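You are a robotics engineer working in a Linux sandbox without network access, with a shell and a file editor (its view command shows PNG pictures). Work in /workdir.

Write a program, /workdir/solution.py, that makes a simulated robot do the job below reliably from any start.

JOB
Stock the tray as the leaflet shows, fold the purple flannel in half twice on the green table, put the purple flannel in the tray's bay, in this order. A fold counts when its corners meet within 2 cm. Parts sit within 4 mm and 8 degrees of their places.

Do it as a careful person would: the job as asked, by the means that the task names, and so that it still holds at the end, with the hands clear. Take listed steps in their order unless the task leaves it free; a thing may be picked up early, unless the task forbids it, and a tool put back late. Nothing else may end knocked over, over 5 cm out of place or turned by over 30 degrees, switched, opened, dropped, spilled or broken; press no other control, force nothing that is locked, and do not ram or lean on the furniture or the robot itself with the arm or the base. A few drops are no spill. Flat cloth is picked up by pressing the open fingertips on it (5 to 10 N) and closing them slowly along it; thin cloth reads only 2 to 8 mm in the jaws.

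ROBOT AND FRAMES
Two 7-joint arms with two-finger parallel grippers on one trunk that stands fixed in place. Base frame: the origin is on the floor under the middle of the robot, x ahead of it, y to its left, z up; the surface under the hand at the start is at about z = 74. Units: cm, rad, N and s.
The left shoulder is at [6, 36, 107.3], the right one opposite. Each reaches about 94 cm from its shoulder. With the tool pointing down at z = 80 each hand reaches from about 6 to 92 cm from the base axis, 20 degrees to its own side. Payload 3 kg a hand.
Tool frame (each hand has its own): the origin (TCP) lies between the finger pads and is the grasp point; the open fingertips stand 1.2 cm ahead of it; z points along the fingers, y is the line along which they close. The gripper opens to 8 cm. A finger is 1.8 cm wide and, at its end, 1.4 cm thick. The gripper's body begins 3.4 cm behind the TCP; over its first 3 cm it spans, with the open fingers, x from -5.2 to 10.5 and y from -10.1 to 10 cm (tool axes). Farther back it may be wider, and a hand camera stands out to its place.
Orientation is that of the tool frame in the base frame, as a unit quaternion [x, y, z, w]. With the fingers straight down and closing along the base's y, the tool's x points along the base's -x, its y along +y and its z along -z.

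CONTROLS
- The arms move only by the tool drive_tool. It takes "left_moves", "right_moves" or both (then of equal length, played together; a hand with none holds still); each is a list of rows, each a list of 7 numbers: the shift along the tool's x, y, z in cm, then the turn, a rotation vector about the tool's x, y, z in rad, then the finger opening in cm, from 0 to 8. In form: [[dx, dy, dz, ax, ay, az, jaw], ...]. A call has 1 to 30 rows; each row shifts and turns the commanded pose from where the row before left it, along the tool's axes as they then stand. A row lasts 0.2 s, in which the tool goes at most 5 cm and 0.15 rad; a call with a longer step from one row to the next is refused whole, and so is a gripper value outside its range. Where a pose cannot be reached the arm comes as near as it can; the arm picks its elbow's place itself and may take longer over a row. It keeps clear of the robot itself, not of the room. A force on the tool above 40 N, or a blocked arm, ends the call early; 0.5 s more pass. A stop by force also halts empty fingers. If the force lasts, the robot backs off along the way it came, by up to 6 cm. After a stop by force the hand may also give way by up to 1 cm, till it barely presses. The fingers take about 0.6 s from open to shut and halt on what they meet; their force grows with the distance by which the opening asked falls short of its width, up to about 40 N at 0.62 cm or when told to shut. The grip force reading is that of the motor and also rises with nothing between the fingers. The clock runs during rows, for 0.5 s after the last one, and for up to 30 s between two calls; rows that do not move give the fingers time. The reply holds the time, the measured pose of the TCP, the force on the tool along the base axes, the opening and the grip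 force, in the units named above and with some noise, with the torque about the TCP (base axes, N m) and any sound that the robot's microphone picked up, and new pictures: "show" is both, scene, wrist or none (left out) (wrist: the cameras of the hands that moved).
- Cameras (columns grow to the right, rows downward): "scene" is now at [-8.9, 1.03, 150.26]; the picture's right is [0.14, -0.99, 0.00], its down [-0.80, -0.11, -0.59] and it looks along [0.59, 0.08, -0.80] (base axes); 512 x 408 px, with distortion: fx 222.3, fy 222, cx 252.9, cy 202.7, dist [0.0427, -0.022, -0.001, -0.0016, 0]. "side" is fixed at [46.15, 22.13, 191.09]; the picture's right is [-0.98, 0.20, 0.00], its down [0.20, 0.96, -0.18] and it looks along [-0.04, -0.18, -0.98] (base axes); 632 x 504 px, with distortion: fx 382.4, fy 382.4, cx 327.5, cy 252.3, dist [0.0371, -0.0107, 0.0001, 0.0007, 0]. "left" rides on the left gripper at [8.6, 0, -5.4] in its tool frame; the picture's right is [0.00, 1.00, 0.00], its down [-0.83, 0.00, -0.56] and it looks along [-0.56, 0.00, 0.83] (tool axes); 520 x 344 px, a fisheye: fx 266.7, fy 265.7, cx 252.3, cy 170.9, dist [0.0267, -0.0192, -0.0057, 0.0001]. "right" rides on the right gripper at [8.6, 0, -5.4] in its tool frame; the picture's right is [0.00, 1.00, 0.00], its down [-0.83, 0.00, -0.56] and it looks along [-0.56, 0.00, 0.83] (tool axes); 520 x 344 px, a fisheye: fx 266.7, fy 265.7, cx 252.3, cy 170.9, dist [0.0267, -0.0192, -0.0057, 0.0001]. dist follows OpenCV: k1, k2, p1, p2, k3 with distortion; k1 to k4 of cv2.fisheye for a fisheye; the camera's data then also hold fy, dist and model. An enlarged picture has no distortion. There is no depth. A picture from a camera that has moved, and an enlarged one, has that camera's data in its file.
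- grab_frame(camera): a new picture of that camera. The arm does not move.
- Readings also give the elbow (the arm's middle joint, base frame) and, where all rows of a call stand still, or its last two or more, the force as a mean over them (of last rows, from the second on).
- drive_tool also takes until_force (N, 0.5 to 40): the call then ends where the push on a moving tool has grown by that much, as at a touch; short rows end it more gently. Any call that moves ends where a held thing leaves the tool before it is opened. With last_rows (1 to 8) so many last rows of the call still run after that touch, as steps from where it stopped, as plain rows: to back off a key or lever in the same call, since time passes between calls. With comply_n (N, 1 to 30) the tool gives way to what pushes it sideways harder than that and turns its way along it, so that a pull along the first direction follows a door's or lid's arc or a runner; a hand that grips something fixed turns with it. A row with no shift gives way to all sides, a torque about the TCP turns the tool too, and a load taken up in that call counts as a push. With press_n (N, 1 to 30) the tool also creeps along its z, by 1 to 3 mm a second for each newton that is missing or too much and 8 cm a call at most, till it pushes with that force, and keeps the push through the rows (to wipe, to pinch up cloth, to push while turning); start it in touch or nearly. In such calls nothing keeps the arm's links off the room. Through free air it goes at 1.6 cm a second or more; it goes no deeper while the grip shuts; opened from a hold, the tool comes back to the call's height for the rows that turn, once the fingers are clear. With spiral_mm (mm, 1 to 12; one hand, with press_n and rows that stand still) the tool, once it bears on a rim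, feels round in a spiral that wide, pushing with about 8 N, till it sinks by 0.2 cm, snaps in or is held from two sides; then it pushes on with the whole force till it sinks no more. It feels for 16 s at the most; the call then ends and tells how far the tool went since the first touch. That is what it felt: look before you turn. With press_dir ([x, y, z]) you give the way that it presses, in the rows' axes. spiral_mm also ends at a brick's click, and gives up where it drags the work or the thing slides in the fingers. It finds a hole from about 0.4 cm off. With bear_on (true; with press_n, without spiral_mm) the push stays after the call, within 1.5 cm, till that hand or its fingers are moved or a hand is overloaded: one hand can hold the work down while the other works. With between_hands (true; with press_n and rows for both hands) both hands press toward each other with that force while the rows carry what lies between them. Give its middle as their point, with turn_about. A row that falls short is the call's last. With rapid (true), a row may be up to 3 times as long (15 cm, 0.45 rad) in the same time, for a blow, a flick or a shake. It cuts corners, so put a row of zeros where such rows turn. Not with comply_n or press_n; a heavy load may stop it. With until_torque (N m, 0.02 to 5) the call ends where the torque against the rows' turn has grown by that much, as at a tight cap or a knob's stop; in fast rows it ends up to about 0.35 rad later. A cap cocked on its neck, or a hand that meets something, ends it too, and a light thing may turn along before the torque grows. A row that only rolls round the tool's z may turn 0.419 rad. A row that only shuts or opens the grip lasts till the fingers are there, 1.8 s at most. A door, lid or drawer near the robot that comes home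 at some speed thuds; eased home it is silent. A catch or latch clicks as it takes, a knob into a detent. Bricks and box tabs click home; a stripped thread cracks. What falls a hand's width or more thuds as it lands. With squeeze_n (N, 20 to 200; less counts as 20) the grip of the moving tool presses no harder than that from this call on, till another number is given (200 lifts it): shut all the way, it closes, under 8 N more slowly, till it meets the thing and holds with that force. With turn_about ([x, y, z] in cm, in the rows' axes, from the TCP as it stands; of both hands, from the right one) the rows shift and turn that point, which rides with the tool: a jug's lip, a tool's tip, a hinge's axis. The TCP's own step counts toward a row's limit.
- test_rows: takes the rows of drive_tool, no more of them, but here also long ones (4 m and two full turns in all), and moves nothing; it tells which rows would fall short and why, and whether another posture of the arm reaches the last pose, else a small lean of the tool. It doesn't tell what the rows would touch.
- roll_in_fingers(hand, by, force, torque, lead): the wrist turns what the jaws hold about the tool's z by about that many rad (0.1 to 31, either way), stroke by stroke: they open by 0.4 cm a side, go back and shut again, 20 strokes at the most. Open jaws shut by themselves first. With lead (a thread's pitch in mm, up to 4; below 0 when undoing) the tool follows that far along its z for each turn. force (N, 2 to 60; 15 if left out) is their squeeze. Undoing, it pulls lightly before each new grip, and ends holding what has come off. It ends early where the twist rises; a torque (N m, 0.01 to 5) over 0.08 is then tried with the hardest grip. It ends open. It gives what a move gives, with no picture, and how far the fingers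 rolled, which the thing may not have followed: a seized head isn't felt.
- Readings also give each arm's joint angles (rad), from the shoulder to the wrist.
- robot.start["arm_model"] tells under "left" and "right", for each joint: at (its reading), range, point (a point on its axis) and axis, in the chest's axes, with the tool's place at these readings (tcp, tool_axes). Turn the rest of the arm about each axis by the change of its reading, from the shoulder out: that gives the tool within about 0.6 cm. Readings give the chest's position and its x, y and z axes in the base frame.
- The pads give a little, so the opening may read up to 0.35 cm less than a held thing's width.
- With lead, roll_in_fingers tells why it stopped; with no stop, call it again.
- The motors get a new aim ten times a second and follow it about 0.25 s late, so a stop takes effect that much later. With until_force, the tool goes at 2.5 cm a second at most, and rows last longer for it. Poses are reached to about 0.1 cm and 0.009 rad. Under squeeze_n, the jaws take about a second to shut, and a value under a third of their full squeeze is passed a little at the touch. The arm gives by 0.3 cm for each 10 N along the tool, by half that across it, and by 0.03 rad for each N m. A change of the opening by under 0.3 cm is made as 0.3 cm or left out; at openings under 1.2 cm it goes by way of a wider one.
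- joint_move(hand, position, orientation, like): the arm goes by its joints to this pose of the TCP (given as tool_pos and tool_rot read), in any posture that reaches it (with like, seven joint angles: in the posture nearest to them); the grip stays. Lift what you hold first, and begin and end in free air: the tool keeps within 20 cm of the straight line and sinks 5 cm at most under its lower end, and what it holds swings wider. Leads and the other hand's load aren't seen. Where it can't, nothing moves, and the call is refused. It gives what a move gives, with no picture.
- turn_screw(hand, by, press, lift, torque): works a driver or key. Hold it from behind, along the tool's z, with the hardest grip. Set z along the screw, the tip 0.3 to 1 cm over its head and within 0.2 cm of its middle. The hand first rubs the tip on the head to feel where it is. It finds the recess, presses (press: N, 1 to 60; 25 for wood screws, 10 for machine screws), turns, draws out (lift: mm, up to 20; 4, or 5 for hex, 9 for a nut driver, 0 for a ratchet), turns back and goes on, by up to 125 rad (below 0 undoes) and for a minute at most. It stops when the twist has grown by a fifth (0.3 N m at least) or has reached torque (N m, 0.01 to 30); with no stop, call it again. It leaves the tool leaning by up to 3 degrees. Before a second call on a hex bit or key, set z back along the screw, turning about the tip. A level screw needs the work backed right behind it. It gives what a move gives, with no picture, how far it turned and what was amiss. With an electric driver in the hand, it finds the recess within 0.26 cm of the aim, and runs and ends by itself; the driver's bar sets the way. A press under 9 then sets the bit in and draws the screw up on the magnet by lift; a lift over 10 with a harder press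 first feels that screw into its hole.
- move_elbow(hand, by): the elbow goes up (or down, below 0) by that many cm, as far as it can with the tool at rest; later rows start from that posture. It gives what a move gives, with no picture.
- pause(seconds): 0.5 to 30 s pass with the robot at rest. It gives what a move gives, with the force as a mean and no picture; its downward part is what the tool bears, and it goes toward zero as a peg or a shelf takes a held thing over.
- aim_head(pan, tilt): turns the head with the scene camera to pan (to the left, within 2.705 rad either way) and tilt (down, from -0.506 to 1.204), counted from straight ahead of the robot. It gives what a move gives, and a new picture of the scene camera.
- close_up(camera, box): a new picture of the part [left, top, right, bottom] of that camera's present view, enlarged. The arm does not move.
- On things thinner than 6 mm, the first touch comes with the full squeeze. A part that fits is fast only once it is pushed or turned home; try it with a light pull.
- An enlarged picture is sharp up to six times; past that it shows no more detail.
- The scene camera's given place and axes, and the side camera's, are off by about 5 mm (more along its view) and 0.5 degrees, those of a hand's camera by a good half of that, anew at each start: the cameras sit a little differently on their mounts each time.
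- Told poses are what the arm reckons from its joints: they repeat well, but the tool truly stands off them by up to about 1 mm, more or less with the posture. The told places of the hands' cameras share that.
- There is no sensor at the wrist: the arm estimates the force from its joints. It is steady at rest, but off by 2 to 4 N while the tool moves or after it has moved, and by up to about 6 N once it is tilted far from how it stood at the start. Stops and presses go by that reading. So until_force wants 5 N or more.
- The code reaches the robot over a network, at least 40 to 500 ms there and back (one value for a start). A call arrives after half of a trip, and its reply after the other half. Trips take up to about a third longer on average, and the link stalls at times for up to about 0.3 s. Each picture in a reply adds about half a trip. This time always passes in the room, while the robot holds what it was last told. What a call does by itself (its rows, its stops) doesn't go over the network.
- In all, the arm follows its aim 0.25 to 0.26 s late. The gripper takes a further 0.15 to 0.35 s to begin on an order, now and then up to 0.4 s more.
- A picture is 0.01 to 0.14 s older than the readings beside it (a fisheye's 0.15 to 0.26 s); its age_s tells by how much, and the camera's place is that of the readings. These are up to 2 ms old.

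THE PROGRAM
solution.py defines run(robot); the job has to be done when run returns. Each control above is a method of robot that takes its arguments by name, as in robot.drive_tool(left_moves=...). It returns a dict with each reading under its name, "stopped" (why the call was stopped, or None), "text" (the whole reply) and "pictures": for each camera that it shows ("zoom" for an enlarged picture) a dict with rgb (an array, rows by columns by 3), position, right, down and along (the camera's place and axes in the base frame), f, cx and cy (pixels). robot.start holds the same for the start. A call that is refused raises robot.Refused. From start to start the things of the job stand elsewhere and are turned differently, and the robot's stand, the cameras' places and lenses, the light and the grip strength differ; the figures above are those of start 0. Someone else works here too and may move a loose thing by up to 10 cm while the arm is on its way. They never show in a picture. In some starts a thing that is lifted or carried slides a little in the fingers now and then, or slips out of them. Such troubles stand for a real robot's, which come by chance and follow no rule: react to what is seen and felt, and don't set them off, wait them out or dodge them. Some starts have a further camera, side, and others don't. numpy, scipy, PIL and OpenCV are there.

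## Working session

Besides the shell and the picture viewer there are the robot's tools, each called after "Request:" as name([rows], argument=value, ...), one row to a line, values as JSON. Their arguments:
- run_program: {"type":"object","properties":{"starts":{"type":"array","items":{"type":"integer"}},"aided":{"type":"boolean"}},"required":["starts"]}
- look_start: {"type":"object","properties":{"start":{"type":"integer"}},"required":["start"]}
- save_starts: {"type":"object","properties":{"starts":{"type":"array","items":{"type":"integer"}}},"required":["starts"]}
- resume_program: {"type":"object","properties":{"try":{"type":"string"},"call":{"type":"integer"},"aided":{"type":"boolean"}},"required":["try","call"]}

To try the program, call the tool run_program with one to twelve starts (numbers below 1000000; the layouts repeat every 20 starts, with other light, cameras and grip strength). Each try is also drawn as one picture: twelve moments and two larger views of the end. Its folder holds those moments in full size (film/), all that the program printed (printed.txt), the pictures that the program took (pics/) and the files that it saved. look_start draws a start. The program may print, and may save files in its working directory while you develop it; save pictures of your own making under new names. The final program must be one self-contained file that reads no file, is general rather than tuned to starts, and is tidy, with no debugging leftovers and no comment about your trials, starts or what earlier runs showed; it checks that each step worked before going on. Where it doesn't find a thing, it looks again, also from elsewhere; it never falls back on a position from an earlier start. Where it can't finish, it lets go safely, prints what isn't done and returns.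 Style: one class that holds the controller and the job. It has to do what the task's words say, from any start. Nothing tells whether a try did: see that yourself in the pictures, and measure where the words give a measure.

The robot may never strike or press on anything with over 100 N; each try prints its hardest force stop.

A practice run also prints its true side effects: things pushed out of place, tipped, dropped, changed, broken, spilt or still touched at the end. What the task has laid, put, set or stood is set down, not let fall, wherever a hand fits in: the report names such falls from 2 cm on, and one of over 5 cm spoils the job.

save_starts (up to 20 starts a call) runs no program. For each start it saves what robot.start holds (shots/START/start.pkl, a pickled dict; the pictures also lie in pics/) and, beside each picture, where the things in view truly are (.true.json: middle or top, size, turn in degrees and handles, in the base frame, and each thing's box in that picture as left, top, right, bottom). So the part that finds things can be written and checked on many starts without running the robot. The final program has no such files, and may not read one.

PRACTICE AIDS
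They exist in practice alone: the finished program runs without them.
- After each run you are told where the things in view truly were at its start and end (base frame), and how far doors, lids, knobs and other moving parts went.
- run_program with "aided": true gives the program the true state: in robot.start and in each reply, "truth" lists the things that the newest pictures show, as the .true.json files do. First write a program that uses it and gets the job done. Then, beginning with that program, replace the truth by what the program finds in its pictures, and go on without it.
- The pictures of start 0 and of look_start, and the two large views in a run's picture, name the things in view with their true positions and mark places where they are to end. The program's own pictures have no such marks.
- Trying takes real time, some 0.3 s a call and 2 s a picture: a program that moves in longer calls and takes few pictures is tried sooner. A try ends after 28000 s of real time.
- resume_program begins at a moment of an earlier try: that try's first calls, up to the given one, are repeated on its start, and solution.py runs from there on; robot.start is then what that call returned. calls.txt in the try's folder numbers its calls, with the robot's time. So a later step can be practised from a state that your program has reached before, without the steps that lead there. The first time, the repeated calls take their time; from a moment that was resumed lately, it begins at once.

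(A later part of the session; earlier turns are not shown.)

```bash
cd /workdir; sed -n 360,700p src/c_job.py
```

```text
    def strain(self, hand, X, opening, obstacles, least=0.2):
        """A cost for bringing the hand to X along its fingers: infinite if it doesn't fit or can't reach."""
        reach = min(reach_margin(hand, X), reach_margin(hand, X @ HOVER))
        boxes = hand_boxes(X, opening)
        if reach < 0 or corners_of(boxes)[:, 2].min() < TABLE + 0.1:
            return np.inf
        near = obstacles[norm(obstacles - X[:3, 3], axis=1) < 28]
        near = np.vstack([near + back * X[:3, 2] for back in (0, 2.5, 5, 7.5)] + [[(0, 0, 0)]])
        room = np.array([box_distance(box, near).min() for box in boxes])
        if room.min() < least:
            return np.inf
        return 1 / room[:6].min() + 0.3 / room[6:].min() + 1 / (reach + 1)

    def goal(self, name):
        """Where the leaflet wants the part; the bottles' labels face the tray's front."""
        if name in BOTTLES:
            return self.tray @ standing(HOLES[self.order.index(name)], 180, FLOOR)
        if name == 'tumbler':
            return self.tray @ standing(TUMBLER_HOLE, 0, FLOOR)
        return self.tray @ standing(RECESS, 0, FLOOR + 0.5 * (name == 'soap'))

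    def release_pose(self, name, turn):
        """The part's pose when the jaws open. The hand leans away from the bottles to get the soap low enough."""
        if name == 'soap':
            return self.goal(name) @ pose((0.12, 0.1, 0.42), (SOAP_LEAN, 0, 0)) @ pose(turn=(0, 0, turn))
        return self.goal(name) @ pose(turn=(0, 0, turn))

    def picks(self, name, *without):
        """The grasps that the left hand can make of the part as it rests now, as (cost, grasp), cheapest first."""
        X, obstacles, picks = self.parts[name], self.obstacles(name, *without), []
        for grasp in GRASPS[name]:
            if (tilt_of(X @ grasp.pose) > 140 and (grasp.width > 1 or tilt_of(X) < UPRIGHT)
                    and (abs((X @ grasp.pose)[2, 1]) < 0.09 or not SHAPES[name].round or tilt_of(X) < 45)):
                Y = hand_at(X, grasp)
                cost = self.strain('left', Y, grasp.opening, obstacles) + abs(grasp.pitch) / 60
                cost += 10 * abs((X @ grasp.pose)[2, 1]) + abs(wrist_roll('left', Y) + 20) / 400
                cost += 2 * (grasp.opening < grasp.width + 1)
                picks.append((cost + min(apart(self.tool('left'), Y)[1], 30) / 150, grasp))
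        return sorted((pick for pick in picks if pick[0] < np.inf), key=lambda pick: pick[0])

    def plan(self, name, aside):
        """A grasp that takes the part to its place or else to a spare spot, where it can be gripped anew.

        aside is None, or the place that the part only has to be taken away from.
        """
        picks, options = self.picks(name), []
        finals = [pick for pick in picks if pick[1].final and aside is None and tilt_of(self.parts[name]) < UPRIGHT]
        turns = range(0, 360, 30) if name == 'tumbler' else (0,) if name in BOTTLES else (0, 180)
        obstacles = self.obstacles(name)
        for (cost, grasp), turn in itertools.product(finals[:4 if name == 'tumbler' else None], turns):
            end = self.release_pose(name, turn) @ grasp.pose
            yaw = abs(yaw_and_lean(inv(self.tray) @ end)[0])
            # A label that is seen from a little to the side shows one of its edges sharply.
            off = abs(yaw - 35) + 50 * (yaw < 20) if name in BOTTLES else yaw if name == 'tumbler' else 0
            if off < 90:
                cost += self.strain('left', end, grasp.width + 1, obstacles, 0.1) + off / 50
                options.append(SimpleNamespace(cost=cost, grasp=grasp, turn=turn, spot=None))
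        if all(option.cost == np.inf for option in options):
            for cost, grasp in picks[:8]:
                cost_there, spot = self.spare_pose(name, grasp, aside)
                options.append(SimpleNamespace(cost=cost + cost_there, grasp=grasp, turn=None, spot=spot))
        return min((option for option in options if option.cost < np.inf), key=lambda option: option.cost, default=None)

    def spare_pose(self, name, grasp, aside=None):
        """The cost and the pose for standing the part on a free spot or, failing that, for laying it there."""
        shape, obstacles, options = SHAPES[name], self.obstacles(name), [(np.inf, None)]
        attitudes = [(0, np.eye(4))]
        if shape.round:
            attitudes.append((20, resting_poses(shape, (0, 0), 0, True)[0]))
        elif name == 'soap':
            attitudes += [(2, pose((0, 0, 0.9), (lean, 0, 0))) for lean in (-35, 35)]
        spots = [(0, apply(self.tray, at(BAY, FLOOR)))] + [(1, spot) for spot in self.spare_spots]
        spots = [(off_bay, spot) for off_bay, spot in spots if norm(obstacles[:, :2] - spot[:2], axis=1).min() > 7
                 and (aside is None or norm(spot - aside) > 17)]
        for (off_bay, spot), (price, attitude), yaw in itertools.product(spots[:6], attitudes, range(0, 360, 30)):
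            X, way = standing(spot, yaw, spot[2]) @ attitude, heading(spot - SHOULDERS['left'])
            if tilt_of(X) > 80:
                cost = 5 * (not off_bay) + abs(wrap(heading(-X[:2, 2]) - way)) / 45
            else:
                cost = off_bay + abs(wrap(yaw_and_lean(X @ grasp.pose)[0] - way)) / 90
            if price + cost < options[-1][0] and tilt_of(X @ grasp.pose) > 95:
                cost += price + self.strain('left', X @ grasp.pose, grasp.width + 1.5, obstacles, 0.5)
                options += [(cost, X)] * int(cost < options[-1][0])
        return options[-1]

    def search_for(self, name):
        """Looks for a missing part with the head, then with the left hand from above the table."""
        self.survey_parts()
        for x, y in itertools.product((-16, 4), (28, 6, -16, -38)):
            if name not in self.parts:
                self.sight(name, self.look_down('left', self.tray[:3, 3] + (x, y, 0), 34))
        return name in self.parts

    def approach(self, name, aside):
        """Hovers over the part and looks until its pose holds still; returns the plan for it."""
        turns = [-50, 0]
        for attempt in range(8):
            if name not in self.parts and not self.search_for(name):
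                return None
            if name in BOTTLES and name not in self.votes and tilt_of(self.parts[name]) < UPRIGHT:
                place = self.parts[name][:3, 3]
                self.parts[name] = standing(place, heading(SHOULDERS['left'] - place), place[2])
            before, plan = self.parts[name], self.plan(name, aside)
            if plan is not None:
                log('  plan', 'cost %.1f pitch %d' % (plan.cost, plan.grasp.pitch), 'yaw %.0f' % yaw_and_lean(before @ plan.grasp.pose)[0], 'spot %s tilt %.0f' % (plan.spot[:3, 3], tilt_of(plan.spot)) if plan.spot is not None else 'place yaw %.0f' % yaw_and_lean(self.release_pose(name, plan.turn) @ plan.grasp.pose)[0])  #DBG
                self.travel('left', hand_at(before, plan.grasp) @ HOVER, plan.grasp.opening)
                view = self.look('left')
            elif turns:
                log('  no plan')  #DBG
                view = self.look_down('left', apply(before, SHAPES[name].middle), 26, turns.pop())
            else:
                return None
            if not self.sight(name, view):
                del self.parts[name]
                continue
            self.sight_neighbours(name, view)
            if (plan is not None and plan.spot is None and attempt in (1, 2) and name in self.votes
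                    and 7 < label_turn(self.votes[name])[1] < 25):
                self.look_at_label(name, plan.grasp)
            elif plan is not None and (plan.spot is None or attempt > 0):
                X = hand_at(self.parts[name], plan.grasp)
                far, angle = apart(self.tool('left'), X @ HOVER)
                if (far < 1.5 and angle < 15 and (plan.spot is not None or tilt_of(self.parts[name]) < UPRIGHT)
                        and self.strain('left', X, plan.grasp.opening, self.obstacles(name)) < np.inf):
                    return plan
        return None

    def look_at_label(self, name, grasp):
        """Looks from further round the bottle, where an edge of the label shows."""
        poses = [self.parts[name] @ pose(turn=(0, 0, turn)) @ grasp.pose @ HOVER for turn in (-35, 35)]
        self.travel('left', max(poses, key=lambda X: reach_margin('left', X)))
        self.sight(name, self.look('left'))

    def holds(self, grasp):
        return abs(self.gap('left') - grasp.width) < min(0.4, 0.65 * grasp.width)

    def pick(self, name, plan):
        """Lowers the open hand round the part, sees that it rests as planned, and shuts the jaws."""
        grasp, before = plan.grasp, self.parts[name]
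        X = hand_at(before, grasp)
        self.move('left', [X @ pose((0, 0, -5.5))], rest=0)
        if self.move('left', [X], step=1, until_force=9):
            view = self.look('left')
            merit, found = self.in_hand(name, view, inv(X) @ before)
            turn = doubt = 0
            if merit > 0.45 and name in self.votes and plan.spot is None:
                self.votes[name] /= 2
                place = at((self.tool('left') @ found)[:2, 3], before[2, 3])
                self.parts[name] = self.turn_by_label(name, view, pose(place))
                turn, doubt = heading((inv(before) @ self.parts[name])[:2, 0]), label_turn(self.votes[name])[1]
                log('  label turn %.0f doubt %.0f' % (turn, doubt), err(name, self.parts[name]))  #DBG
            if merit > 0.45 and (abs(turn) < 18 and doubt < 12 or self.tries[name] > 2):
                self.grip('left', 0)
                log('  grip', self.gap('left'), self.reading['left_grip_force'])  #DBG
                if self.holds(grasp):
                    plan.held = inv(grasp.pose) @ pose(turn=(0, 0, turn))
                    return True
                self.grip('left', grasp.opening)
        self.move('left', [X @ HOVER])
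        return False

    def in_hand(self, name, view, held):
        """How the part sits between the fingers, as a pose in the tool's frame, and the merit of that find."""
        shape, tool = SHAPES[name], self.tool('left')
        lines = part_lines(shape, name in self.votes)
        poses = [tool @ pose(turn=(0, pitch, 0)) @ held for pitch in span(20, 4)]
        shifts = grid(span(0.75, 0.15), [0], np.arange(-0.6, 2, 0.15)).reshape(-1, 3) @ tool[:3, :3].T
        merit, X = search(view, lines, poses, shifts, name, shape.middle)
        fits = []
        for start in (held, inv(tool) @ X):
            def place(x):
                return tool @ pose(x[:3], x[3:]) @ start

            x, support = fit_edges([view], lines, place, (0.2, 0.1, 0.3, 0.3, 2, 4 if shape.round else 0.5), (6, 4, 3, 2))
            fits.append((support, inv(tool) @ place(x)))
        support, found = fits[1] if fits[1][0] > fits[0][0] + 0.08 else fits[0]
        log('  held %.2f %.2f %.2f' % (merit, fits[0][0], fits[1][0]), 'dev', dev(found, held), err(name, tool @ found)); dump(self, view, name, tool @ found)  #DBG
        return (merit + support) / 2, found

    def seat(self, name, plan):
        """The pose at which the part is let go, and how deep that lies under the rim that it has to pass."""
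        if plan.spot is not None:
            return plan.spot, 0
        return self.release_pose(name, plan.turn), {'soap': 0, 'dish': 0.8}.get(name, DECK - FLOOR)

    def line_up(self, name, plan):
        """Carries the part over its seat and looks at both; tells whether it is still held."""
        shape = SHAPES[name]
        for _ in range(3):
            seat, depth = self.seat(name, plan)
            end = raised(seat, depth + 3)
            if apart(self.tool('left') @ plan.held, end)[0] > 3:
                self.carry(shape, plan.held, end)
            else:
                self.move('left', [end @ inv(plan.held)], rest=2)
            if not self.holds(plan.grasp):
                log('  LOST', self.gap('left'))  #DBG
                return False
            view = self.look('left')
            merit, found = self.in_hand(name, view, plan.held)
            plan.held = found if merit > 0.5 else plan.held
            load = [(self.tool('left') @ plan.held, shape.low, shape.high)]
            if plan.spot is None and not self.sight_tray(view, load):
                self.move('left', [raised(self.tool('left'), 12)], rest=2)
                self.sight_tray(self.look('left'))
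            if apart(self.tool('left') @ plan.held, raised(self.seat(name, plan)[0], depth + 3))[0] < 2:
                break
        return True

    def set_down(self, name, plan):
        """Lowers the part until it bears, a little aside where it meets a rim; tells whether it got to its seat."""
        self.parts.pop(name, None)
        for nudge in NUDGES:
            if not (self.line_up(name, plan) if nudge == (0, 0) else self.holds(plan.grasp)):
                return False
            seat, depth = self.seat(name, plan)
            X = seat @ inv(plan.held)
            X = pose(X[:3, :3] @ at(nudge, 0) * (1, 1, 0)) @ X
            dished = name == 'soap' and plan.spot is None
            self.move('left', [raised(X, depth + 0.7)], step=2)
            self.move('left', [raised(X, 0 if dished else -0.35 if depth else -0.8)], step=0.25, until_force=6)
            above = self.tool('left')[2, 3] - X[2, 3]
            log('  down', nudge, 'above %.2f' % above, self.reading['left_ft_force'])  #DBG
            if above < 0.4 or depth == 0:
                self.parts[name] = self.goal(name) if dished else seat
                return self.holds(plan.grasp)
            self.move('left', [raised(self.tool('left'), 0.8)], step=1, rest=2)
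        return False

    def let_go(self, width):
        self.grip('left', min(width + 1.1, 8))
        self.move('left', [self.tool('left') @ HOVER], step=2.5, rest=2)

    def slide(self, X, shift):
        """Presses the left hand's shut fingertips on what lies just under X and slides it by the level shift."""
        if self.travel('left', X @ HOVER, 0) and self.move('left', [X], step=1.5, until_force=8):
            self.move('left', [self.tool('left')], rest=10, press_n=6)
            log('  slide', shift, 'down %.2f' % (X[2, 3] - self.tool('left')[2, 3]), self.reading['left_ft_force'])  #DBG
            self.move('left', [pose(at(shift, 0)) @ self.tool('left')], step=0.1 + norm(shift) / 10, rest=2, press_n=6)
        self.move('left', [self.tool('left') @ HOVER], step=2.5, rest=2)

    def centre_soap(self):
        """Slides the soap, which has some play in the dish, to the dish's middle."""
        for _ in range(3):
            shift = self.goal('soap')[:3, 3] - self.parts['soap'][:3, 3]
            if not 0.2 < norm(shift) < 1:
                return
            self.slide(pose(-shift) @ self.goal('soap') @ pose((0, 0.9, 4.2), (SOAP_LEAN, 0, 0))
                       @ hand_pose((0, 0, 0), 0), shift[:2])
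            view = self.look_down('left', self.parts['soap'][:3, 3], 22)
            self.sight_tray(view)
            self.sight('soap', view)

    def in_place(self, name, label=True):
        """Whether the part, as last seen, sits in its place. From above, a label's turn shows only roughly."""
        offset = inv(self.goal(name)) @ self.parts[name]
        turn, doubt = wrap(heading(offset[:, 0]), 0, 180) * (not SHAPES[name].round), 0
        if label and name in self.votes:
            turn, doubt = heading(offset[:, 0]), label_turn(self.votes[name])[1]
        log('  check', offset[:3, 3], 'turn %.1f doubt %.0f' % (turn, doubt))  #DBG
        return (norm(offset[:3, 3]) < (0.7 if name == 'soap' else 0.4) and abs(turn) < 8 + doubt
                and tilt_of(offset) < UPRIGHT)

    def stock_part(self, name, aside=None):
        """One try at bringing the part to its place, or at least nearer to it."""
        self.tries[name] += 1
        plan = self.approach(name, aside)
        if plan is None and aside is None and name in self.parts and self.tries[name] > 1 and self.make_room(name):
            plan = self.approach(name, aside)
        if plan is None or not self.pick(name, plan):
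            return False
        if not self.set_down(name, plan) and self.holds(plan.grasp):
            plan.spot = self.spare_pose(name, plan.grasp)[1]
            if plan.spot is not None:
                self.set_down(name, plan)
        self.let_go(plan.grasp.width)
        self.votes.pop(name, None)
        if name in self.parts and (name == 'soap' or abs(plan.grasp.pitch) > 60):
            view = self.look_down('left', self.parts[name][:3, 3], 22)
        else:
            view = self.look('left')
        if name in self.parts and plan.spot is None:
            self.sight_tray(view)
        if not self.sight(name, view):
            self.parts.pop(name, None)
            return False
        if name == 'soap':
            self.centre_soap()
        return self.in_place(name)

    def make_room(self, name):
        """Sets aside the fewest parts that keep the hand from this one; tells whether there were any."""
        place = self.parts[name][:3, 3]
        near = [other for other, X in self.parts.items() if other != name and norm(X[:3, 3] - place) < 19]
        near.sort(key=lambda other: other in self.stocked)
        for blockers in (group for count in range(4) for group in itertools.combinations(near, count)):
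            if self.picks(name, *blockers):
                for other in blockers:
                    log('  aside', other)  #DBG
                    self.stocked.discard(other)
                    self.stock_part(other, place)
                return bool(blockers)
        return False

    def set_up(self):
        """Finds the things and learns how the head's and the left hand's camera sit."""
        stations = ((-55, 22, 0), (0, 30, -15), (0, 18, 0), (55, 22, 0))
        for target in ((0, 11, DECK), (-3, 6, DECK)):
            self.survey()
            if self.calibrate_hand('left', target, stations):
                break
        self.park()
        self.calibrate_head()
        self.survey_parts()

    def stock_tray(self):
        """Takes the leaflet's steps in their order, with several tries for each part."""
        while True:
            steps = [[name for name in step if name not in self.stocked and self.tries[name] < TRIES]
                     for step in (self.order, ['tumbler'], ['dish'], ['soap'] * ('dish' in self.stocked))]
            if not any(steps):
                return
            name = min(next(step for step in steps if step), key=self.tries.get)
            log(name, 't', self.reading['t'])  #DBG
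            if self.stock_part(name):
                self.stocked.add(name)
                self.parts[name] = self.goal(name)

    def check_tray(self):
        """Looks at the stocked parts once more; one that two views show out of its place no longer counts."""
        doubted = set(self.stocked)
        for turn in (0, -45):
            if doubted:
                view = self.look_down('left', apply(self.tray, (0, 11, DECK)), 27, turn)
                self.sight_tray(view)
                doubted = {name for name in doubted if not (self.sight(name, view) and self.in_place(name, False))}
        self.votes = {}
        self.stocked -= doubted
        self.parts.update({name: self.goal(name) for name in self.stocked})
```

```bash
cd /workdir; cat src/b_plan.py src/a2_cloth.py src/e_main.py src/z_debug.py m_car.py
```

```text
# ---------------------------------------------------------------- the robot's reach and grasps

SHOULDERS = {'left': np.array([6, 36, 107.3]), 'right': np.array([6, -36, 107.3])}
MID_ROLL = {'left': -45, 'right': 45}
PARKED = {'left': hand_pose((35, 65, 112), 0), 'right': hand_pose((35, -65, 112), 0)}
WAITING = hand_pose((61, 50, 96), -30)
OVER_PARTS = TABLE + 10
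UPRIGHT = 8
TRIES = 9
ROUNDS = 40
SOAP_LEAN = 9.5
HOVER = pose((0, 0, -7.5))
NUDGES = ((0, 0), (-0.13, 0), (0.13, 0), (0, 0), (0, 0.13), (0, -0.13), (-0.26, 0), (0.26, 0), (0, 0),
          (-0.15, 0.2), (-0.15, -0.2), (0.15, 0.2), (0.15, -0.2))


def wrist_roll(hand, X):
    """The hand's yaw, counted from the direction of the arm, within the last joint's range."""
    return wrap(yaw_and_lean(X)[0] - heading(X[:3, 3] - SHOULDERS[hand]), MID_ROLL[hand])


def reach_margin(hand, X):
    """How far the pose, and the way up from it, lie within the arm's reach; below zero if they don't."""
    arm = X[:3, 3] - 20.7 * X[:3, 2] - SHOULDERS[hand]
    wrist = arm - 8.8 * unit(np.cross(X[:3, 2], np.cross(UP, arm)))
    return min(norm((*wrist[:2], max(wrist[2], 0))) - 22, 70.3 - norm(wrist),
               (150 - abs(wrist_roll(hand, X) - MID_ROLL[hand])) / 5)


def corners_of(boxes):
    return np.vstack([apply(X, list(itertools.product(*zip(low, high)))) for X, low, high in boxes])


def route(hand, start, end, height):
    """Poses from start to end: up to the height, round the shoulder with the wrist in its range, and down."""
    shoulder = SHOULDERS[hand][:2]
    ends = [np.array([norm(X[:2, 3] - shoulder), heading(X[:2, 3] - shoulder), max(X[2, 3], height),
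                      wrist_roll(hand, X), *yaw_and_lean(X)[1]]) for X in (start, end)]
    count = int(max(apart(start, end)[0] / 4.2, abs(ends[1][1] + ends[1][3] - ends[0][1] - ends[0][3]) / 8)) + 2
    return [hand_pose(at(shoulder + radius * bearing(azimuth), z), azimuth + roll, lean)
            for radius, azimuth, z, roll, *lean in np.linspace(*ends, count)] + [end]


def grasp_family(point, yaws, width, opening, pitches, final=False):
    """Grasps as poses of the tool in the part's frame. Only final ones may take the part to its place."""
    return [SimpleNamespace(width=width, opening=opening, pitch=pitch, final=final and pitch == 0,
                            pose=hand_pose(point, yaw, pitch * bearing(yaw)) @ pose((0, 0, -0.4 * (abs(pitch) > 60))))
            for yaw in yaws for pitch in pitches]


def hand_at(X, grasp):
    """The hand's pose for a grasp of the part at X. The jaws stay level and right a leaning part as they shut."""
    Y = X @ grasp.pose
    return Y @ pose(turn=(-np.degrees(np.arctan(Y[2, 1] / (Y[2, 2] - 1e-9))), 0, 0))


PITCHES = (0, -22, 22, 35, -68, -78, -90, 90)
GRASPS = {
    **dict.fromkeys(BOTTLES, grasp_family((0, 0, 5.3), range(0, 360, 10), 2.62, 4.2, PITCHES, True)
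                    + [grasp for z in (1.3, 3.3, 5.3)
                       for grasp in grasp_family((0, 0, z), range(0, 360, 10), 2.62, 3.2, (-68, -90, 90, 115, -115, 65))]),
    'tumbler': grasp_family((0, 0, 6.5), range(0, 360, 15), 5.2, 7.0, PITCHES, True),
    'dish': (grasp_family((-3.57, 0, 2.15), (90, -90), 0.25, 2.2, (0,), True)
             + grasp_family((3.57, 0, 2.15), (90, -90), 0.25, 2.2, (0,), True)
             + grasp_family((-3.57, 0, 2.3), (90, -90), 0.25, 2.2, (-22, 22))
             + grasp_family((3.57, 0, 2.3), (90, -90), 0.25, 2.2, (-22, 22))
             + grasp_family((0, 0, 1.8), (0, 180), 4.95, 6.6, PITCHES[:4])),
    'soap': (grasp_family((0, 0, 2.9), (0, 180), 3.52, 5.2, (0,), True)
             + grasp_family((0, 0, 1.8), (0, 180), 3.52, 5.2, PITCHES[:4])
             + grasp_family((0, 0, 1.8), (90, -90), 5.52, 7.2, PITCHES[:4])
             + grasp_family((0, 0, 1.2), (90, -90), 5.52, 7.2, (-68, -78, 55))),
}

# By the number of layers: how far in from the rim the inner finger lands, the opening, the roll and the TCP's height.
PINCHES = {1: (4.0, 4.5, 0, TABLE + 1.35), 2: (4.0, 4.7, 7, TABLE + 1.55), 4: (5.5, 6.3, 12, TABLE + 2.02)}
SPAN = 25.0


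def pinch_pose(tip, inward, yaw, layers):
    """The pose in which the open fingers straddle the flannel's rim; they close along inward, looking about yaw."""
    bite, opening, roll, z = PINCHES[layers]
    return hand_pose(at(tip + (bite - opening / 2) * inward, z), wrap(heading(inward) + 90, yaw, 180), roll * inward)


def within_reach(hand, place, yaw, lean=(0, 0)):
    """The hand's pose there, leaning from or toward the shoulder as far as its reach needs."""
    outward = unit(np.array(place[:2]) - SHOULDERS[hand][:2])
    poses = [hand_pose(place, yaw, lean + extra * outward) for extra in sorted(range(-24, 29, 4), key=abs)]
    return max(poses, key=lambda X: min(reach_margin(hand, X), 1.5))


def side_by_side(poses):
    """Whether both arms get to their poses with ease, without one passing over the other hand or the chest."""
    ways = {hand: X[:2, 3] - SHOULDERS[hand][:2] for hand, X in poses.items()}
    between = poses['left'][:2, 3] - poses['right'][:2, 3]
    return heading(ways['left']) > -61 and all(
        reach_margin(hand, poses[hand]) > 1.8 and (between @ bearing(heading(way) + 90) > 18 or side * between @ way < 0)
        for (hand, way), side in zip(sorted(ways.items()), (1, -1)))


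def find_table(view):
    """The x of the table's front edge and the y of its right edge."""
    points = at(grid(np.arange(10, 90, 0.5), np.arange(-120, 0, 0.5)), TABLE)
    top = np.uint8(share(view, 'table', points) + share(view, 'flannel', points) > 0.08)
    top = cv2.morphologyEx(top, cv2.MORPH_OPEN, np.ones((7, 7), np.uint8))
    front = int(np.percentile(top[:, 140:].argmax(0), 30))
    right = int(np.median(top[front + 8:front + 34].argmax(1)))
    return points[front, right, :2]


def flannel_outline(view, z=TABLE + 0.3):
    """The flannel's silhouette on the level z, as points OUTLINE_STEP apart and whether each is a true edge."""
    def largest_patch(xs, ys):
        points = at(grid(xs, ys), z)
        pixels = project(view, points)
        purple = np.uint8(sample(view.colours['flannel'], pixels) * in_picture(view, pixels) > 0.5)
        purple = cv2.morphologyEx(purple, cv2.MORPH_CLOSE, np.ones((3, 3), np.uint8))
        contours = cv2.findContours(purple, cv2.RETR_EXTERNAL, cv2.CHAIN_APPROX_NONE)[0]
        contour = max(contours, key=cv2.contourArea, default=np.zeros((0, 1, 2), int))[:, 0]
        return points[contour[:, 1], contour[:, 0], :2]

    rough = largest_patch(np.arange(10, 110, 0.5), np.arange(-110, 70, 0.5))
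    if len(rough) < 30:
        return None
    edge = largest_patch(*[np.arange(low - 1.5, high + 1.5, 0.08) for low, high in zip(rough.min(0), rough.max(0))])
    edge = gaussian_filter1d(edge, 2, axis=0, mode='wrap')
    area = cv2.contourArea(np.float32(edge), oriented=True)
    edge = edge[::1 if area > 0 else -1]
    points, tangents = trace(edge, int(cv2.arcLength(np.float32(edge), True) / OUTLINE_STEP))
    beside = at(points + 0.4 * tangents[:, ::-1] * (1, -1), z)
    return SimpleNamespace(points=points, tangents=tangents, seen=in_sight(view, beside), area=abs(area),
                           middle=(points.min(0) + points.max(0)) / 2)


def line_through(points):
    """A point of the line that fits the points, its direction along them, and their largest distance from it."""
    middle = points.mean(0)
    way, across = np.linalg.svd(points - middle, full_matrices=False)[2]
    return middle, way * np.sign(way @ (points[-1] - points[0])), abs((points - middle) @ across).max()


def outline_corners(outline):
    """The outline's corners in its order. A corner of flat, single cloth has a flaw of about 1 or less."""
    points, count = outline.points, len(outline.points)
    before, after = (unit(np.roll(points, way * round(2 / OUTLINE_STEP), axis=0) - points) for way in (1, -1))
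    bend = ((before * after).sum(1) + 1) * (after[:, 0] * before[:, 1] > after[:, 1] * before[:, 0])
    corners = []
    for i in np.flatnonzero((bend > 0.35) & (bend == maximum_filter1d(bend, round(4 / OUTLINE_STEP), mode='wrap'))):
        sides = [(i + way * np.arange(round(0.7 / OUTLINE_STEP), round(5 / OUTLINE_STEP))) % count for way in (-1, 1)]
        sides = [side[np.logical_and.accumulate(outline.seen[side])] for side in sides]
        if min(map(len, sides)) * OUTLINE_STEP < 1.2:
            continue
        (a, u, wave_a), (b, v, wave_b) = (line_through(points[side]) for side in sides)
        angle = np.degrees(np.arccos(np.clip(u @ v, -1, 1)))
        if 35 < angle < 140:
            tip = a + u * np.linalg.solve(np.stack([u, -v], 1), b - a)[0]
            blunt = norm(points - tip, axis=1).min()
            corners.append(SimpleNamespace(
                index=i, tip=tip if blunt < 0.8 else points[i], inward=unit(u + v),
                flaw=abs(angle - 90) / 15 + blunt / 0.5 + (wave_a + wave_b) / 0.5))
    return corners


def outline_flanks(outline):
    """The rim's farthest points in eight directions, which serve as corners where no real one will do."""
    ways = bearing(np.arange(0, 360, 45)).T
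    return [SimpleNamespace(tip=outline.points[i], inward=-way, flaw=4.0)
            for way, i in zip(ways, (outline.points @ ways.T).argmax(0)) if outline.seen[i]]


def flannel_edges(outline, corners):
    """Pairs of corners, best first, that a whole and fairly straight edge of the flannel joins."""
    pairs = []
    for a, b in itertools.permutations(corners, 2):
        length, chord = (b.index - a.index) % len(outline.points) * OUTLINE_STEP, norm(a.tip - b.tip)
        if abs(length - SIDE) < 2.5 and chord > 0.85 * SIDE and max(a.flaw, b.flaw) < 3.5:
            pairs.append((a.flaw + b.flaw + abs(length - SIDE) + (length - chord) / 2, a, b))
    return [pair[1:] for pair in sorted(pairs, key=lambda pair: pair[0])]


def fit_corner(outline, tip, sides, lengths=(9, 9)):
    """Fits a square corner that is expected at tip, its sides along the given directions; None if they don't show."""
    for reach in (2.2, 0.9):
        shift = np.zeros(2)
        for along, across, length in zip(sides, sides[::-1], lengths):
            far, off = (outline.points - tip) @ along, (outline.points - tip) @ across
            side = outline.seen & (far > 0.6) & (far < length) & (abs(off) < reach)
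            side &= (outline.tangents[:, ::-1] * (-1, 1)) @ across > 0.9
            if side.sum() * OUTLINE_STEP < 1.2:
                return None
            shift += np.median(off[side]) * across
        tip = tip + shift
    return tip


def flannel_box(outline, yaw):
    """The rectangle round the outline whose depth runs nearest to yaw, and how well the outline fills it."""
    along = bearing(wrap(cv2.minAreaRect(np.float32(outline.points))[2], yaw, 90))
    axes = np.array([along, along[::-1] * (-1, 1)])
    low, high = np.percentile(outline.points @ axes.T, (3, 97), axis=0)
    return SimpleNamespace(middle=(low + high) / 2 @ axes, axes=axes, size=high - low,
                           fill=outline.area / np.prod(high - low))


def flannel_moved(before, after, near):
    """Whether two views disagree on where the flannel lies about that place."""
    points = at(grid(span(8, 0.4), span(8, 0.4)) + near, TABLE + 0.4)
    seen = in_sight(before, points) & in_sight(after, points)
    changed = (share(before, 'flannel', points) > 0.5) != (share(after, 'flannel', points) > 0.5)
    log('    changed %.2f' % ((changed & seen).sum() / seen.sum()))  #DBG
    return (changed & seen).sum() > 0.13 * seen.sum()

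    # ------------------------------------------------------------ the whole job

    def finish_tray(self):
        """Checks the tray, stocks again what is out of its place, and tells whether all parts are in theirs."""
        self.check_tray()
        self.stock_tray()
        return self.stocked == set(SHAPES)

    def clear_hands(self):
        """Lowers whatever a hand still holds until it bears, lets go of it, and parks both arms."""
        for hand in SHOULDERS:
            if self.jaw[hand] == 0 and self.gap(hand) > 0.12:
                X = self.tool(hand)
                self.move(hand, [raised(X, TABLE + 2 - X[2, 3])], step=1, until_force=6)
                self.grip(hand, min(self.gap(hand) + 2, 8))
                self.move(hand, [raised(self.tool(hand), 10)], step=2.5)
        self.park()

    def do(self):
        stored = False
        try:
            self.set_up()
            self.stock_tray()
            self.finish_tray()
            self.park(); self.look('scene'); final(self)  #DBG
            stored = self.fold_and_store()
            self.park('right')
            self.finish_tray()
        except (LookupError, self.robot.Refused) as trouble:
            import traceback; log(traceback.format_exc()[-900:])  #DBG
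            print('Stopped:', trouble)
        self.clear_hands()
        cloth(self, self.look('scene'), 'end'); final(self); log('END', stored, len(self.stocked), 't', self.reading['t'])  #DBG
        missing = [f'the {name} bottle' if name in BOTTLES else f'the {name}' for name in SHAPES
                   if name not in self.stocked] + ['the folded flannel'] * (not stored)
        print('Not in its place: ' + ', '.join(missing) if missing else 'The tray is stocked and holds the folded flannel.')


def run(robot):
    WelcomeTrayJob(robot).do()


import pickle, os
np.set_printoptions(precision=2, suppress=True, linewidth=200)
LOG = open('log.txt', 'w'); TRUTH = {}; COUNT = [0]
NM = {'yellow': 'little yellow bottle', 'black': 'little black bottle', 'pink': 'little pink bottle', 'green': 'little green bottle', 'tumbler': 'blue tumbler', 'dish': 'soap dish', 'soap': 'guest soap', 'tray': 'welcome tray', 'cloth': 'purple flannel'}
def log(*a): print(*a, file=LOG, flush=True)
def note(job, reply):
    for t in reply.get('truth', []): TRUTH[t['name']] = t
def err(name, X):
    t = TRUTH.get(NM[name])
    if t is None or X is None: return '' if X is None else 'at %s' % X[:3, 3]
    m = apply(X, (0, 0, 1.4) if name == 'tray' else SHAPES[name].middle)
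    a = heading(X[:, 0]) - t['yaw'] + (90 if name in BOTTLES else -90)
    return 'E%s y%.0f t%.0f/%d' % (m - t['centre'], 0 if name == 'tumbler' else wrap(a, 0, 360 if name in BOTTLES else 180), tilt_of(X), t['tilt'])
def dev(A, B):
    D = A @ inv(B); return '%s%s' % (D[:3, 3], np.degrees(Rotation.from_matrix(D[:3, :3]).as_rotvec()).round(0))
def dump(job, view, name, X, **more):
    COUNT[0] += 1; pic = dict(view.picture); pic['rgb'] = cv2.imencode('.png', view.rgb)[1]
    log('      #%d' % COUNT[0]) if False else None
    pickle.dump(dict(picture=pic, mount=view.mount.copy(), boxes=view.boxes, name=name, X=X, parts=dict(job.parts), tray=job.tray, tool={h: job.tool(h) for h in SHOULDERS}, truth=dict(TRUTH), line=LOG.tell(), **more), open('d%03d.pkl' % COUNT[0], 'wb'))
def final(job):
    tr = TRUTH.get('welcome tray')
    if tr is None: return
    X = standing(tr['centre'], tr['yaw'] + 90)
    for n in SHAPES:
        t = TRUTH[NM[n]]; g = X @ inv(job.tray) @ job.goal(n)
        log('FINAL', n, apply(inv(g), t['centre']) - SHAPES[n].middle, 'yaw', t['yaw'] - tr['yaw'], 'tilt', t['tilt'])
_run = run
def run(robot):
    import traceback
    try: _run(robot)
    except Exception:
        log(traceback.format_exc()[-900:]); print('EXC')
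SPOIL = (0, 0, 0, 1, 1, 2)
def cloth(job, view, tag, **more):
    t = TRUTH.get('purple flannel'); s = ''
    if t:
        C = np.array(t['own_corners']); s = 'open %s own %s' % (t.get('lies_open'), C.tolist())
        if tag == 'see' and job.folds:
            D = norm(C[:, None, :2] - C[None, :, :2], axis=-1)
            s += ' GAP %.2f' % (D.max() if job.folds == 2 else np.sort(D, axis=1)[:, 1].max())
    log('  ' + tag, s); dump(job, view, 'cloth', None, **more)

    def truth(self, tag):
        X = self.tool('left')
        view = self.look_closer('scene', self.look('scene') if self.scene is None else self.scene, at(TRUTH['purple flannel']['centre'], TABLE + 4) + grid((-12, 12), (-12, 12), (-4, 4)).reshape(-1, 3))
        dump(self, view, 'side', None, tag=tag)
        view = self.look('left'); dump(self, view, 'hand', None, tag=tag)
        C = np.array(TRUTH['purple flannel']['own_corners'])
        if self.o is None: self.o = np.argsort(C[:, 2])
        C = C[self.o]
        log('  %-6s G%.2f' % (tag, norm(C[:, None, :2] - C[None, :, :2], axis=-1).max()), C[0] - (0, 0, TABLE), *(C[1:] - C[0]).round(1), 'gap', self.gap('left'), 'z%.2f' % (X[2, 3] - TABLE), self.reading['left_ft_force'][2])


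    def carry_packet(self, mode, bay, bite=5.5, roll=12, lean=8, still=0.7, zend=3.0, rise=1.2):
        outline = self.see_flannel('left'); box = flannel_box(outline, 0); along, across = box.axes
        corner = box.middle - box.size[0] / 2 * along + box.size[1] / 2 * across
        log('CARRY', mode, bay, box.size, 'fill %.2f' % box.fill, bite, roll, lean, still, zend); self.truth('before')
        PINCHES[4] = (bite, bite + 0.8, roll, TABLE + 1.37 + np.sin(np.radians(roll)) * (bite + 0.8) / 2)
        offset, inward, far = {'diag': ((0, 0), (1, -1), (15.5, -15.5)), 'near': ((0, -3.5), (1, 0), (15.5, -13)), 'side': ((3.5, 0), (0, -1), (13, -15.5))}[mode]
        offset, inward = np.array(offset) @ box.axes, unit(inward) @ box.axes
        yaw = wrap(heading(inward) + 90, -50, 180)
        view, outline = self.hover_over('left', corner + offset, inward, yaw, 4)
        corner = fit_corner(outline, corner, (along, -across), (12, 12))
        if not self.pinch({'left': SimpleNamespace(tip=corner + offset, inward=inward, view=view, yaw=yaw)}, 4): return
        self.truth('shut')
        start, packet = self.tool('left'), standing(corner, heading(along))
        goal = self.tray @ standing(np.add(BAY, (-8.2, 8.2)), 0, FLOOR) if bay else standing(self.home, 0)
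        held, yaw = apply(inv(packet), start[:3, 3])[:2], yaw_and_lean(inv(packet) @ start)[0]; way = inv(packet)[:2, :2] @ inward
        def over(frame, part, z, lean):
            return within_reach('left', apply(frame, at(held + part * (far - held), z)), heading(frame[:, 0]) + yaw, -lean * frame[:2, :2] @ way)
        k = 1.08 if mode == 'diag' else 1
        self.move('left', [raised(start, 2), over(packet, 0.35, 7.8, 0), over(packet, 0.8, 19 * k, 0), over(goal, 0.9, 19 * k, 0)], step=2, rest=4); self.truth('hang')
        self.move('left', [over(goal, *stage) for stage in ((0.9, 14.5 * k, 0), (0.6, 10.3 * k, 0), (0.25, 6, lean * 0.7), (0, zend, lean))], step=1.5, rest=2); self.truth('down')
        self.release({'left': goal[:2, :2] @ way}, bite + 1, still=still, rise=rise + 0.6 * bay); self.truth('after')
        self.flannel = apply(goal, (8, -8, 0))[:2]

    def do(self):
        restore(self); self.folds = 2; self.o = None; self.home = np.array([max(self.front + 6, 40), self.tray_side() - 6])
        self.look('right'); self.flannel = np.array(TRUTH['purple flannel']['centre'][:2]); self.park('right')
        if self.run == 77:
            for bay in (False, False, True): self.carry_packet('diag', bay, bite=6.8, zend=3.2)
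        else:
            for bay in (False, False, True): self.carry_packet('side', bay, zend=3.2)
        self.see_flannel('left')


def run(robot):
    WelcomeTrayJob(robot).do()
```

```bash
cd /workdir; sed -n 1,200p src/a_vision.py
```

```text
"""Stocks the welcome tray as the leaflet shows, folds the flannel twice and lays it in the tray's bay.

Lengths are in cm and angles in degrees; a pose is a 4x4 matrix, in the base frame unless said otherwise.
"""
import itertools
from types import SimpleNamespace

import cv2
import numpy as np
from numpy.linalg import inv, norm
from scipy.ndimage import gaussian_filter1d, maximum_filter1d
from scipy.optimize import linear_sum_assignment
from scipy.spatial.transform import Rotation

TABLE = 74.0
UP = np.array([0.0, 0.0, 1.0])


# ---------------------------------------------------------------- geometry

def unit(v):
    v = np.asarray(v, float)
    return v / (norm(v, axis=-1, keepdims=True) + 1e-12)


def heading(v):
    return np.degrees(np.arctan2(v[1], v[0]))


def bearing(angle):
    return np.array([np.cos(np.radians(angle)), np.sin(np.radians(angle))])


def wrap(angle, about=0.0, period=360.0):
    return (angle - about + period / 2) % period - period / 2 + about


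def at(xy, z):
    """The point or points xy at the height z."""
    xy = np.asarray(xy, float)[..., :2]
    return np.concatenate([xy, np.full(xy.shape[:-1] + (1,), z)], -1)


def grid(*axes):
    return np.stack(np.meshgrid(*axes, indexing='ij'), -1).astype(float)


def span(half, step):
    return np.arange(-round(half / step), round(half / step) + 1) * step


def pose(place=(0, 0, 0), turn=(0, 0, 0)):
    X = np.eye(4)
    X[:3, :3] = Rotation.from_rotvec(np.radians(turn)).as_matrix()
    X[:3, 3] = place
    return X


def standing(xy, yaw, z=TABLE):
    return pose(at(xy, z), (0, 0, yaw))


def apply(X, points):
    return np.asarray(points, float) @ X[:3, :3].T + X[:3, 3]


def raised(X, by):
    return pose((0, 0, by)) @ X


def tilt_of(X):
    return np.degrees(np.arccos(np.clip(X[2, 2], -1, 1)))


def apart(A, B):
    """The distance and the angle between two poses."""
    return norm(A[:3, 3] - B[:3, 3]), np.degrees(Rotation.from_matrix(A[:3, :3].T @ B[:3, :3]).magnitude())


def hand_pose(place, yaw, lean=(0, 0)):
    """Fingers down, the hand camera looking toward yaw, then the fingertips swung by the level vector lean."""
    return pose(place, (lean[1], -lean[0], 0)) @ pose(turn=(0, 0, yaw)) @ pose(turn=(0, 180, 0))


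def yaw_and_lean(X):
    lean = unit(X[:2, 2]) * (180 - tilt_of(X))
    return heading(-(pose(turn=(-lean[1], lean[0], 0)) @ X)[:3, 0]), lean


def ring(a, b, corner, z, count=32):
    """A level rectangle of half sides a and b with rounded corners; a circle when all three are equal."""
    u = bearing((np.arange(count) + 0.5) * 360 / count).T
    return at(np.sign(u) * (np.array([a, b]) - corner) + corner * u, z)


def disc(radius, z):
    return ring(radius, radius, radius, z)


def trace(corners, count, closed=True):
    """Evenly spaced points along a polygon, with their tangents."""
    corners = np.asarray(corners, float)
    if closed:
        corners = np.vstack([corners, corners[:1]])
    steps = np.diff(corners, axis=0)
    ends = np.cumsum(norm(steps, axis=1))
    way = (np.arange(count) + 0.5) / count * ends[-1]
    side = np.searchsorted(ends, way)
    tangents = unit(steps)[side]
    return corners[side + 1] - (ends[side] - way)[:, None] * tangents, tangents


def joined(lines):
    return np.vstack([line[0] for line in lines]), np.vstack([line[1] for line in lines])


def box_distance(box, points):
    X, low, high = box
    local = apply(inv(X), points)
    return norm(np.maximum(np.maximum(low - local, local - high), 0), axis=-1)


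def hidden(eye, points, boxes, margin=0.15):
    """Which points lie in or behind one of the boxes (pose, low corner, high corner), seen from eye."""
    covered = np.zeros(points.shape[:-1], bool)
    for X, low, high in boxes:
        start = apply(inv(X), eye)
        ray = apply(inv(X), points) - start + 1e-9
        a, b = (np.array(low) - margin - start) / ray, (np.array(high) + margin - start) / ray
        enter, leave = np.minimum(a, b).max(-1), np.maximum(a, b).min(-1)
        covered |= (enter < leave) & (enter < 1) & (leave > 0)
    return covered


# ---------------------------------------------------------------- the things of the job

def make_shape(pieces, rims, half, height):
    """A part: convex pieces and top rims about the middle of its foot; its long side or label points along x."""
    pieces = [np.vstack(rings) for rings in pieces]
    wall = [ring(half[0], half[1], min(half[1], 0.8 if half[0] > half[1] else 9), z, 16)
            for z in np.linspace(0, height, int(height) + 2)]
    return SimpleNamespace(pieces=pieces, rims=rims, half=half, height=height, round=half[0] == half[1],
                           low=np.array([-half[0], -half[1], 0]), high=np.array([*half, height]),
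                           middle=np.array([0, 0, height / 2]), skin=np.vstack(wall))


BOTTLE = make_shape([[disc(1.25, 0), disc(1.32, 0.1), disc(1.32, 6), disc(1, 6.7)], [disc(1, 6.7), disc(1, 8)]],
                    [disc(1, 8)], (1.33, 1.33), 8)
TUMBLER = make_shape([[disc(2.45, 0), disc(2.7, 8)]], [disc(2.7, 8), disc(2.44, 8)], (2.7, 2.7), 8)
DISH = make_shape([[ring(3.5, 2.3, 0.8, 0), ring(3.65, 2.45, 0.9, 0.25), ring(3.7, 2.5, 0.9, 2)]],
                  [ring(3.7, 2.5, 0.9, 2), ring(3.44, 2.24, 0.65, 2)], (3.7, 2.5), 2)
SOAP = make_shape([[ring(2.8 - inset, 1.8 - inset, 0.6 - inset, z) for inset, z in
                    ((0.45, 0), (0.13, 0.13), (0, 0.45), (0, 1.95), (0.13, 2.27), (0.45, 2.4))]], [], (2.8, 1.8), 2.4)
BOTTLES = ('yellow', 'black', 'pink', 'green')
SHAPES = {**dict.fromkeys(BOTTLES, BOTTLE), 'tumbler': TUMBLER, 'dish': DISH, 'soap': SOAP}
LABEL_ARC, LABEL_RADIUS, LABEL_LOW, LABEL_HIGH = 75, 1.35, 2.5, 5.5

# The tray's frame lies under its middle, with x from the front to the back and the bottles' holes toward +y.
FLOOR, DECK, WALL = 0.6, 2.2, 2.8
HOLES = [(x, 15.1) for x in (-8.1, -2.7, 2.7, 8.1)]
TUMBLER_HOLE, RECESS, BAY = (5.2, 8.1), (-5.0, 8.12), (0.0, -7.15)
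TRAY_EDGES = joined(
    [trace(disc(1.43, DECK) + at(hole, 0), 20) for hole in HOLES]
    + [trace(disc(2.6, DECK) + at(TUMBLER_HOLE, 0), 32),
       trace(ring(3.82, 2.64, 0, 1.4, 4) + at(RECESS, 0), 28),
       trace(at([(-10.9, 17.9), (10.9, 17.9), (10.9, 4)], DECK), 28, closed=False),
       trace(at([(-11, 3), (-11, -18), (11, -18), (11, 3)], WALL), 45, closed=False),
       trace(at([(-10.45, -17), (-10.45, 3.05), (10, 3.05)], WALL), 28, closed=False),
       trace(at([(-10.9, 12.4), (0, 12.4), (0, 3.8)], DECK), 28, closed=False)])
TRAY_BLOCKS = (((-11, 12.4, 0), (11, 18, DECK)), ((0, 3, 0), (11, 12.4, DECK)), ((-11, 3, 0), (0, 12.4, 1.4)))
TRAY_SKIN = np.vstack([trace(at([(-11, 3.4), (-11, -18), (11, -18), (11, 3.4)], WALL), 90)[0],
                       at(grid(span(11, 1), np.arange(13, 18.5)), DECK).reshape(-1, 3),
                       at(grid(np.arange(12), np.arange(4, 13)), DECK).reshape(-1, 3),
                       at(grid(np.arange(-11, 0), np.arange(4, 13)), 1.4).reshape(-1, 3)])

# The leaflet's frame lies at the middle of its foot, with x toward its back; FACE turns that frame into its face.
FACE = pose(turn=(0, 28, 0))
FACE_HALF, FACE_HEIGHT = 21.0, 29.8
FACE_CORNERS = apply(FACE, [(0, FACE_HALF, 0), (0, -FACE_HALF, 0), (0, -FACE_HALF, FACE_HEIGHT),
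                            (0, FACE_HALF, FACE_HEIGHT)])
LEAFLET_SKIN = apply(FACE, grid([0], span(FACE_HALF, 1.5), np.linspace(0, FACE_HEIGHT, 21)).reshape(-1, 3))

SIDE = 30.0
OUTLINE_STEP = 0.2

# Mean and spread of log(red / green), log(blue / green) and log(brightness), each taken relative to the table's.
COLOURS = {
    'table': ((0, 0, -0.1), (0.04, 0.05, 0.45)),
    'yellow': ((0.26, -0.9, 0.15), (0.07, 0.25, 0.4)),
    'black': ((0.07, 0.06, -1.25), (0.07, 0.1, 0.4)),
    'pink': ((0.5, 0.18, 0.15), (0.15, 0.08, 0.35)),
    'green': ((-0.45, -0.38, -0.35), (0.17, 0.13, 0.45)),
    'tumbler': ((-0.35, 0.35, -0.6), (0.22, 0.16, 0.8)),
    'dish': ((0.11, 0.08, 0.25), (0.04, 0.05, 0.3)),
    'soap': ((0.19, -0.12, 0.35), (0.04, 0.06, 0.28)),
    'wood': ((0.35, -0.4, -0.1), (0.09, 0.14, 0.55)),
    'flannel': ((0.38, 0.6, -0.5), (0.12, 0.17, 0.7)),
    'floor': ((0.6, -0.08, -0.6), (0.12, 0.1, 0.45)),
}
TABLE_COLOUR = np.array([-0.11, -0.15, 5.0], np.float32)
```

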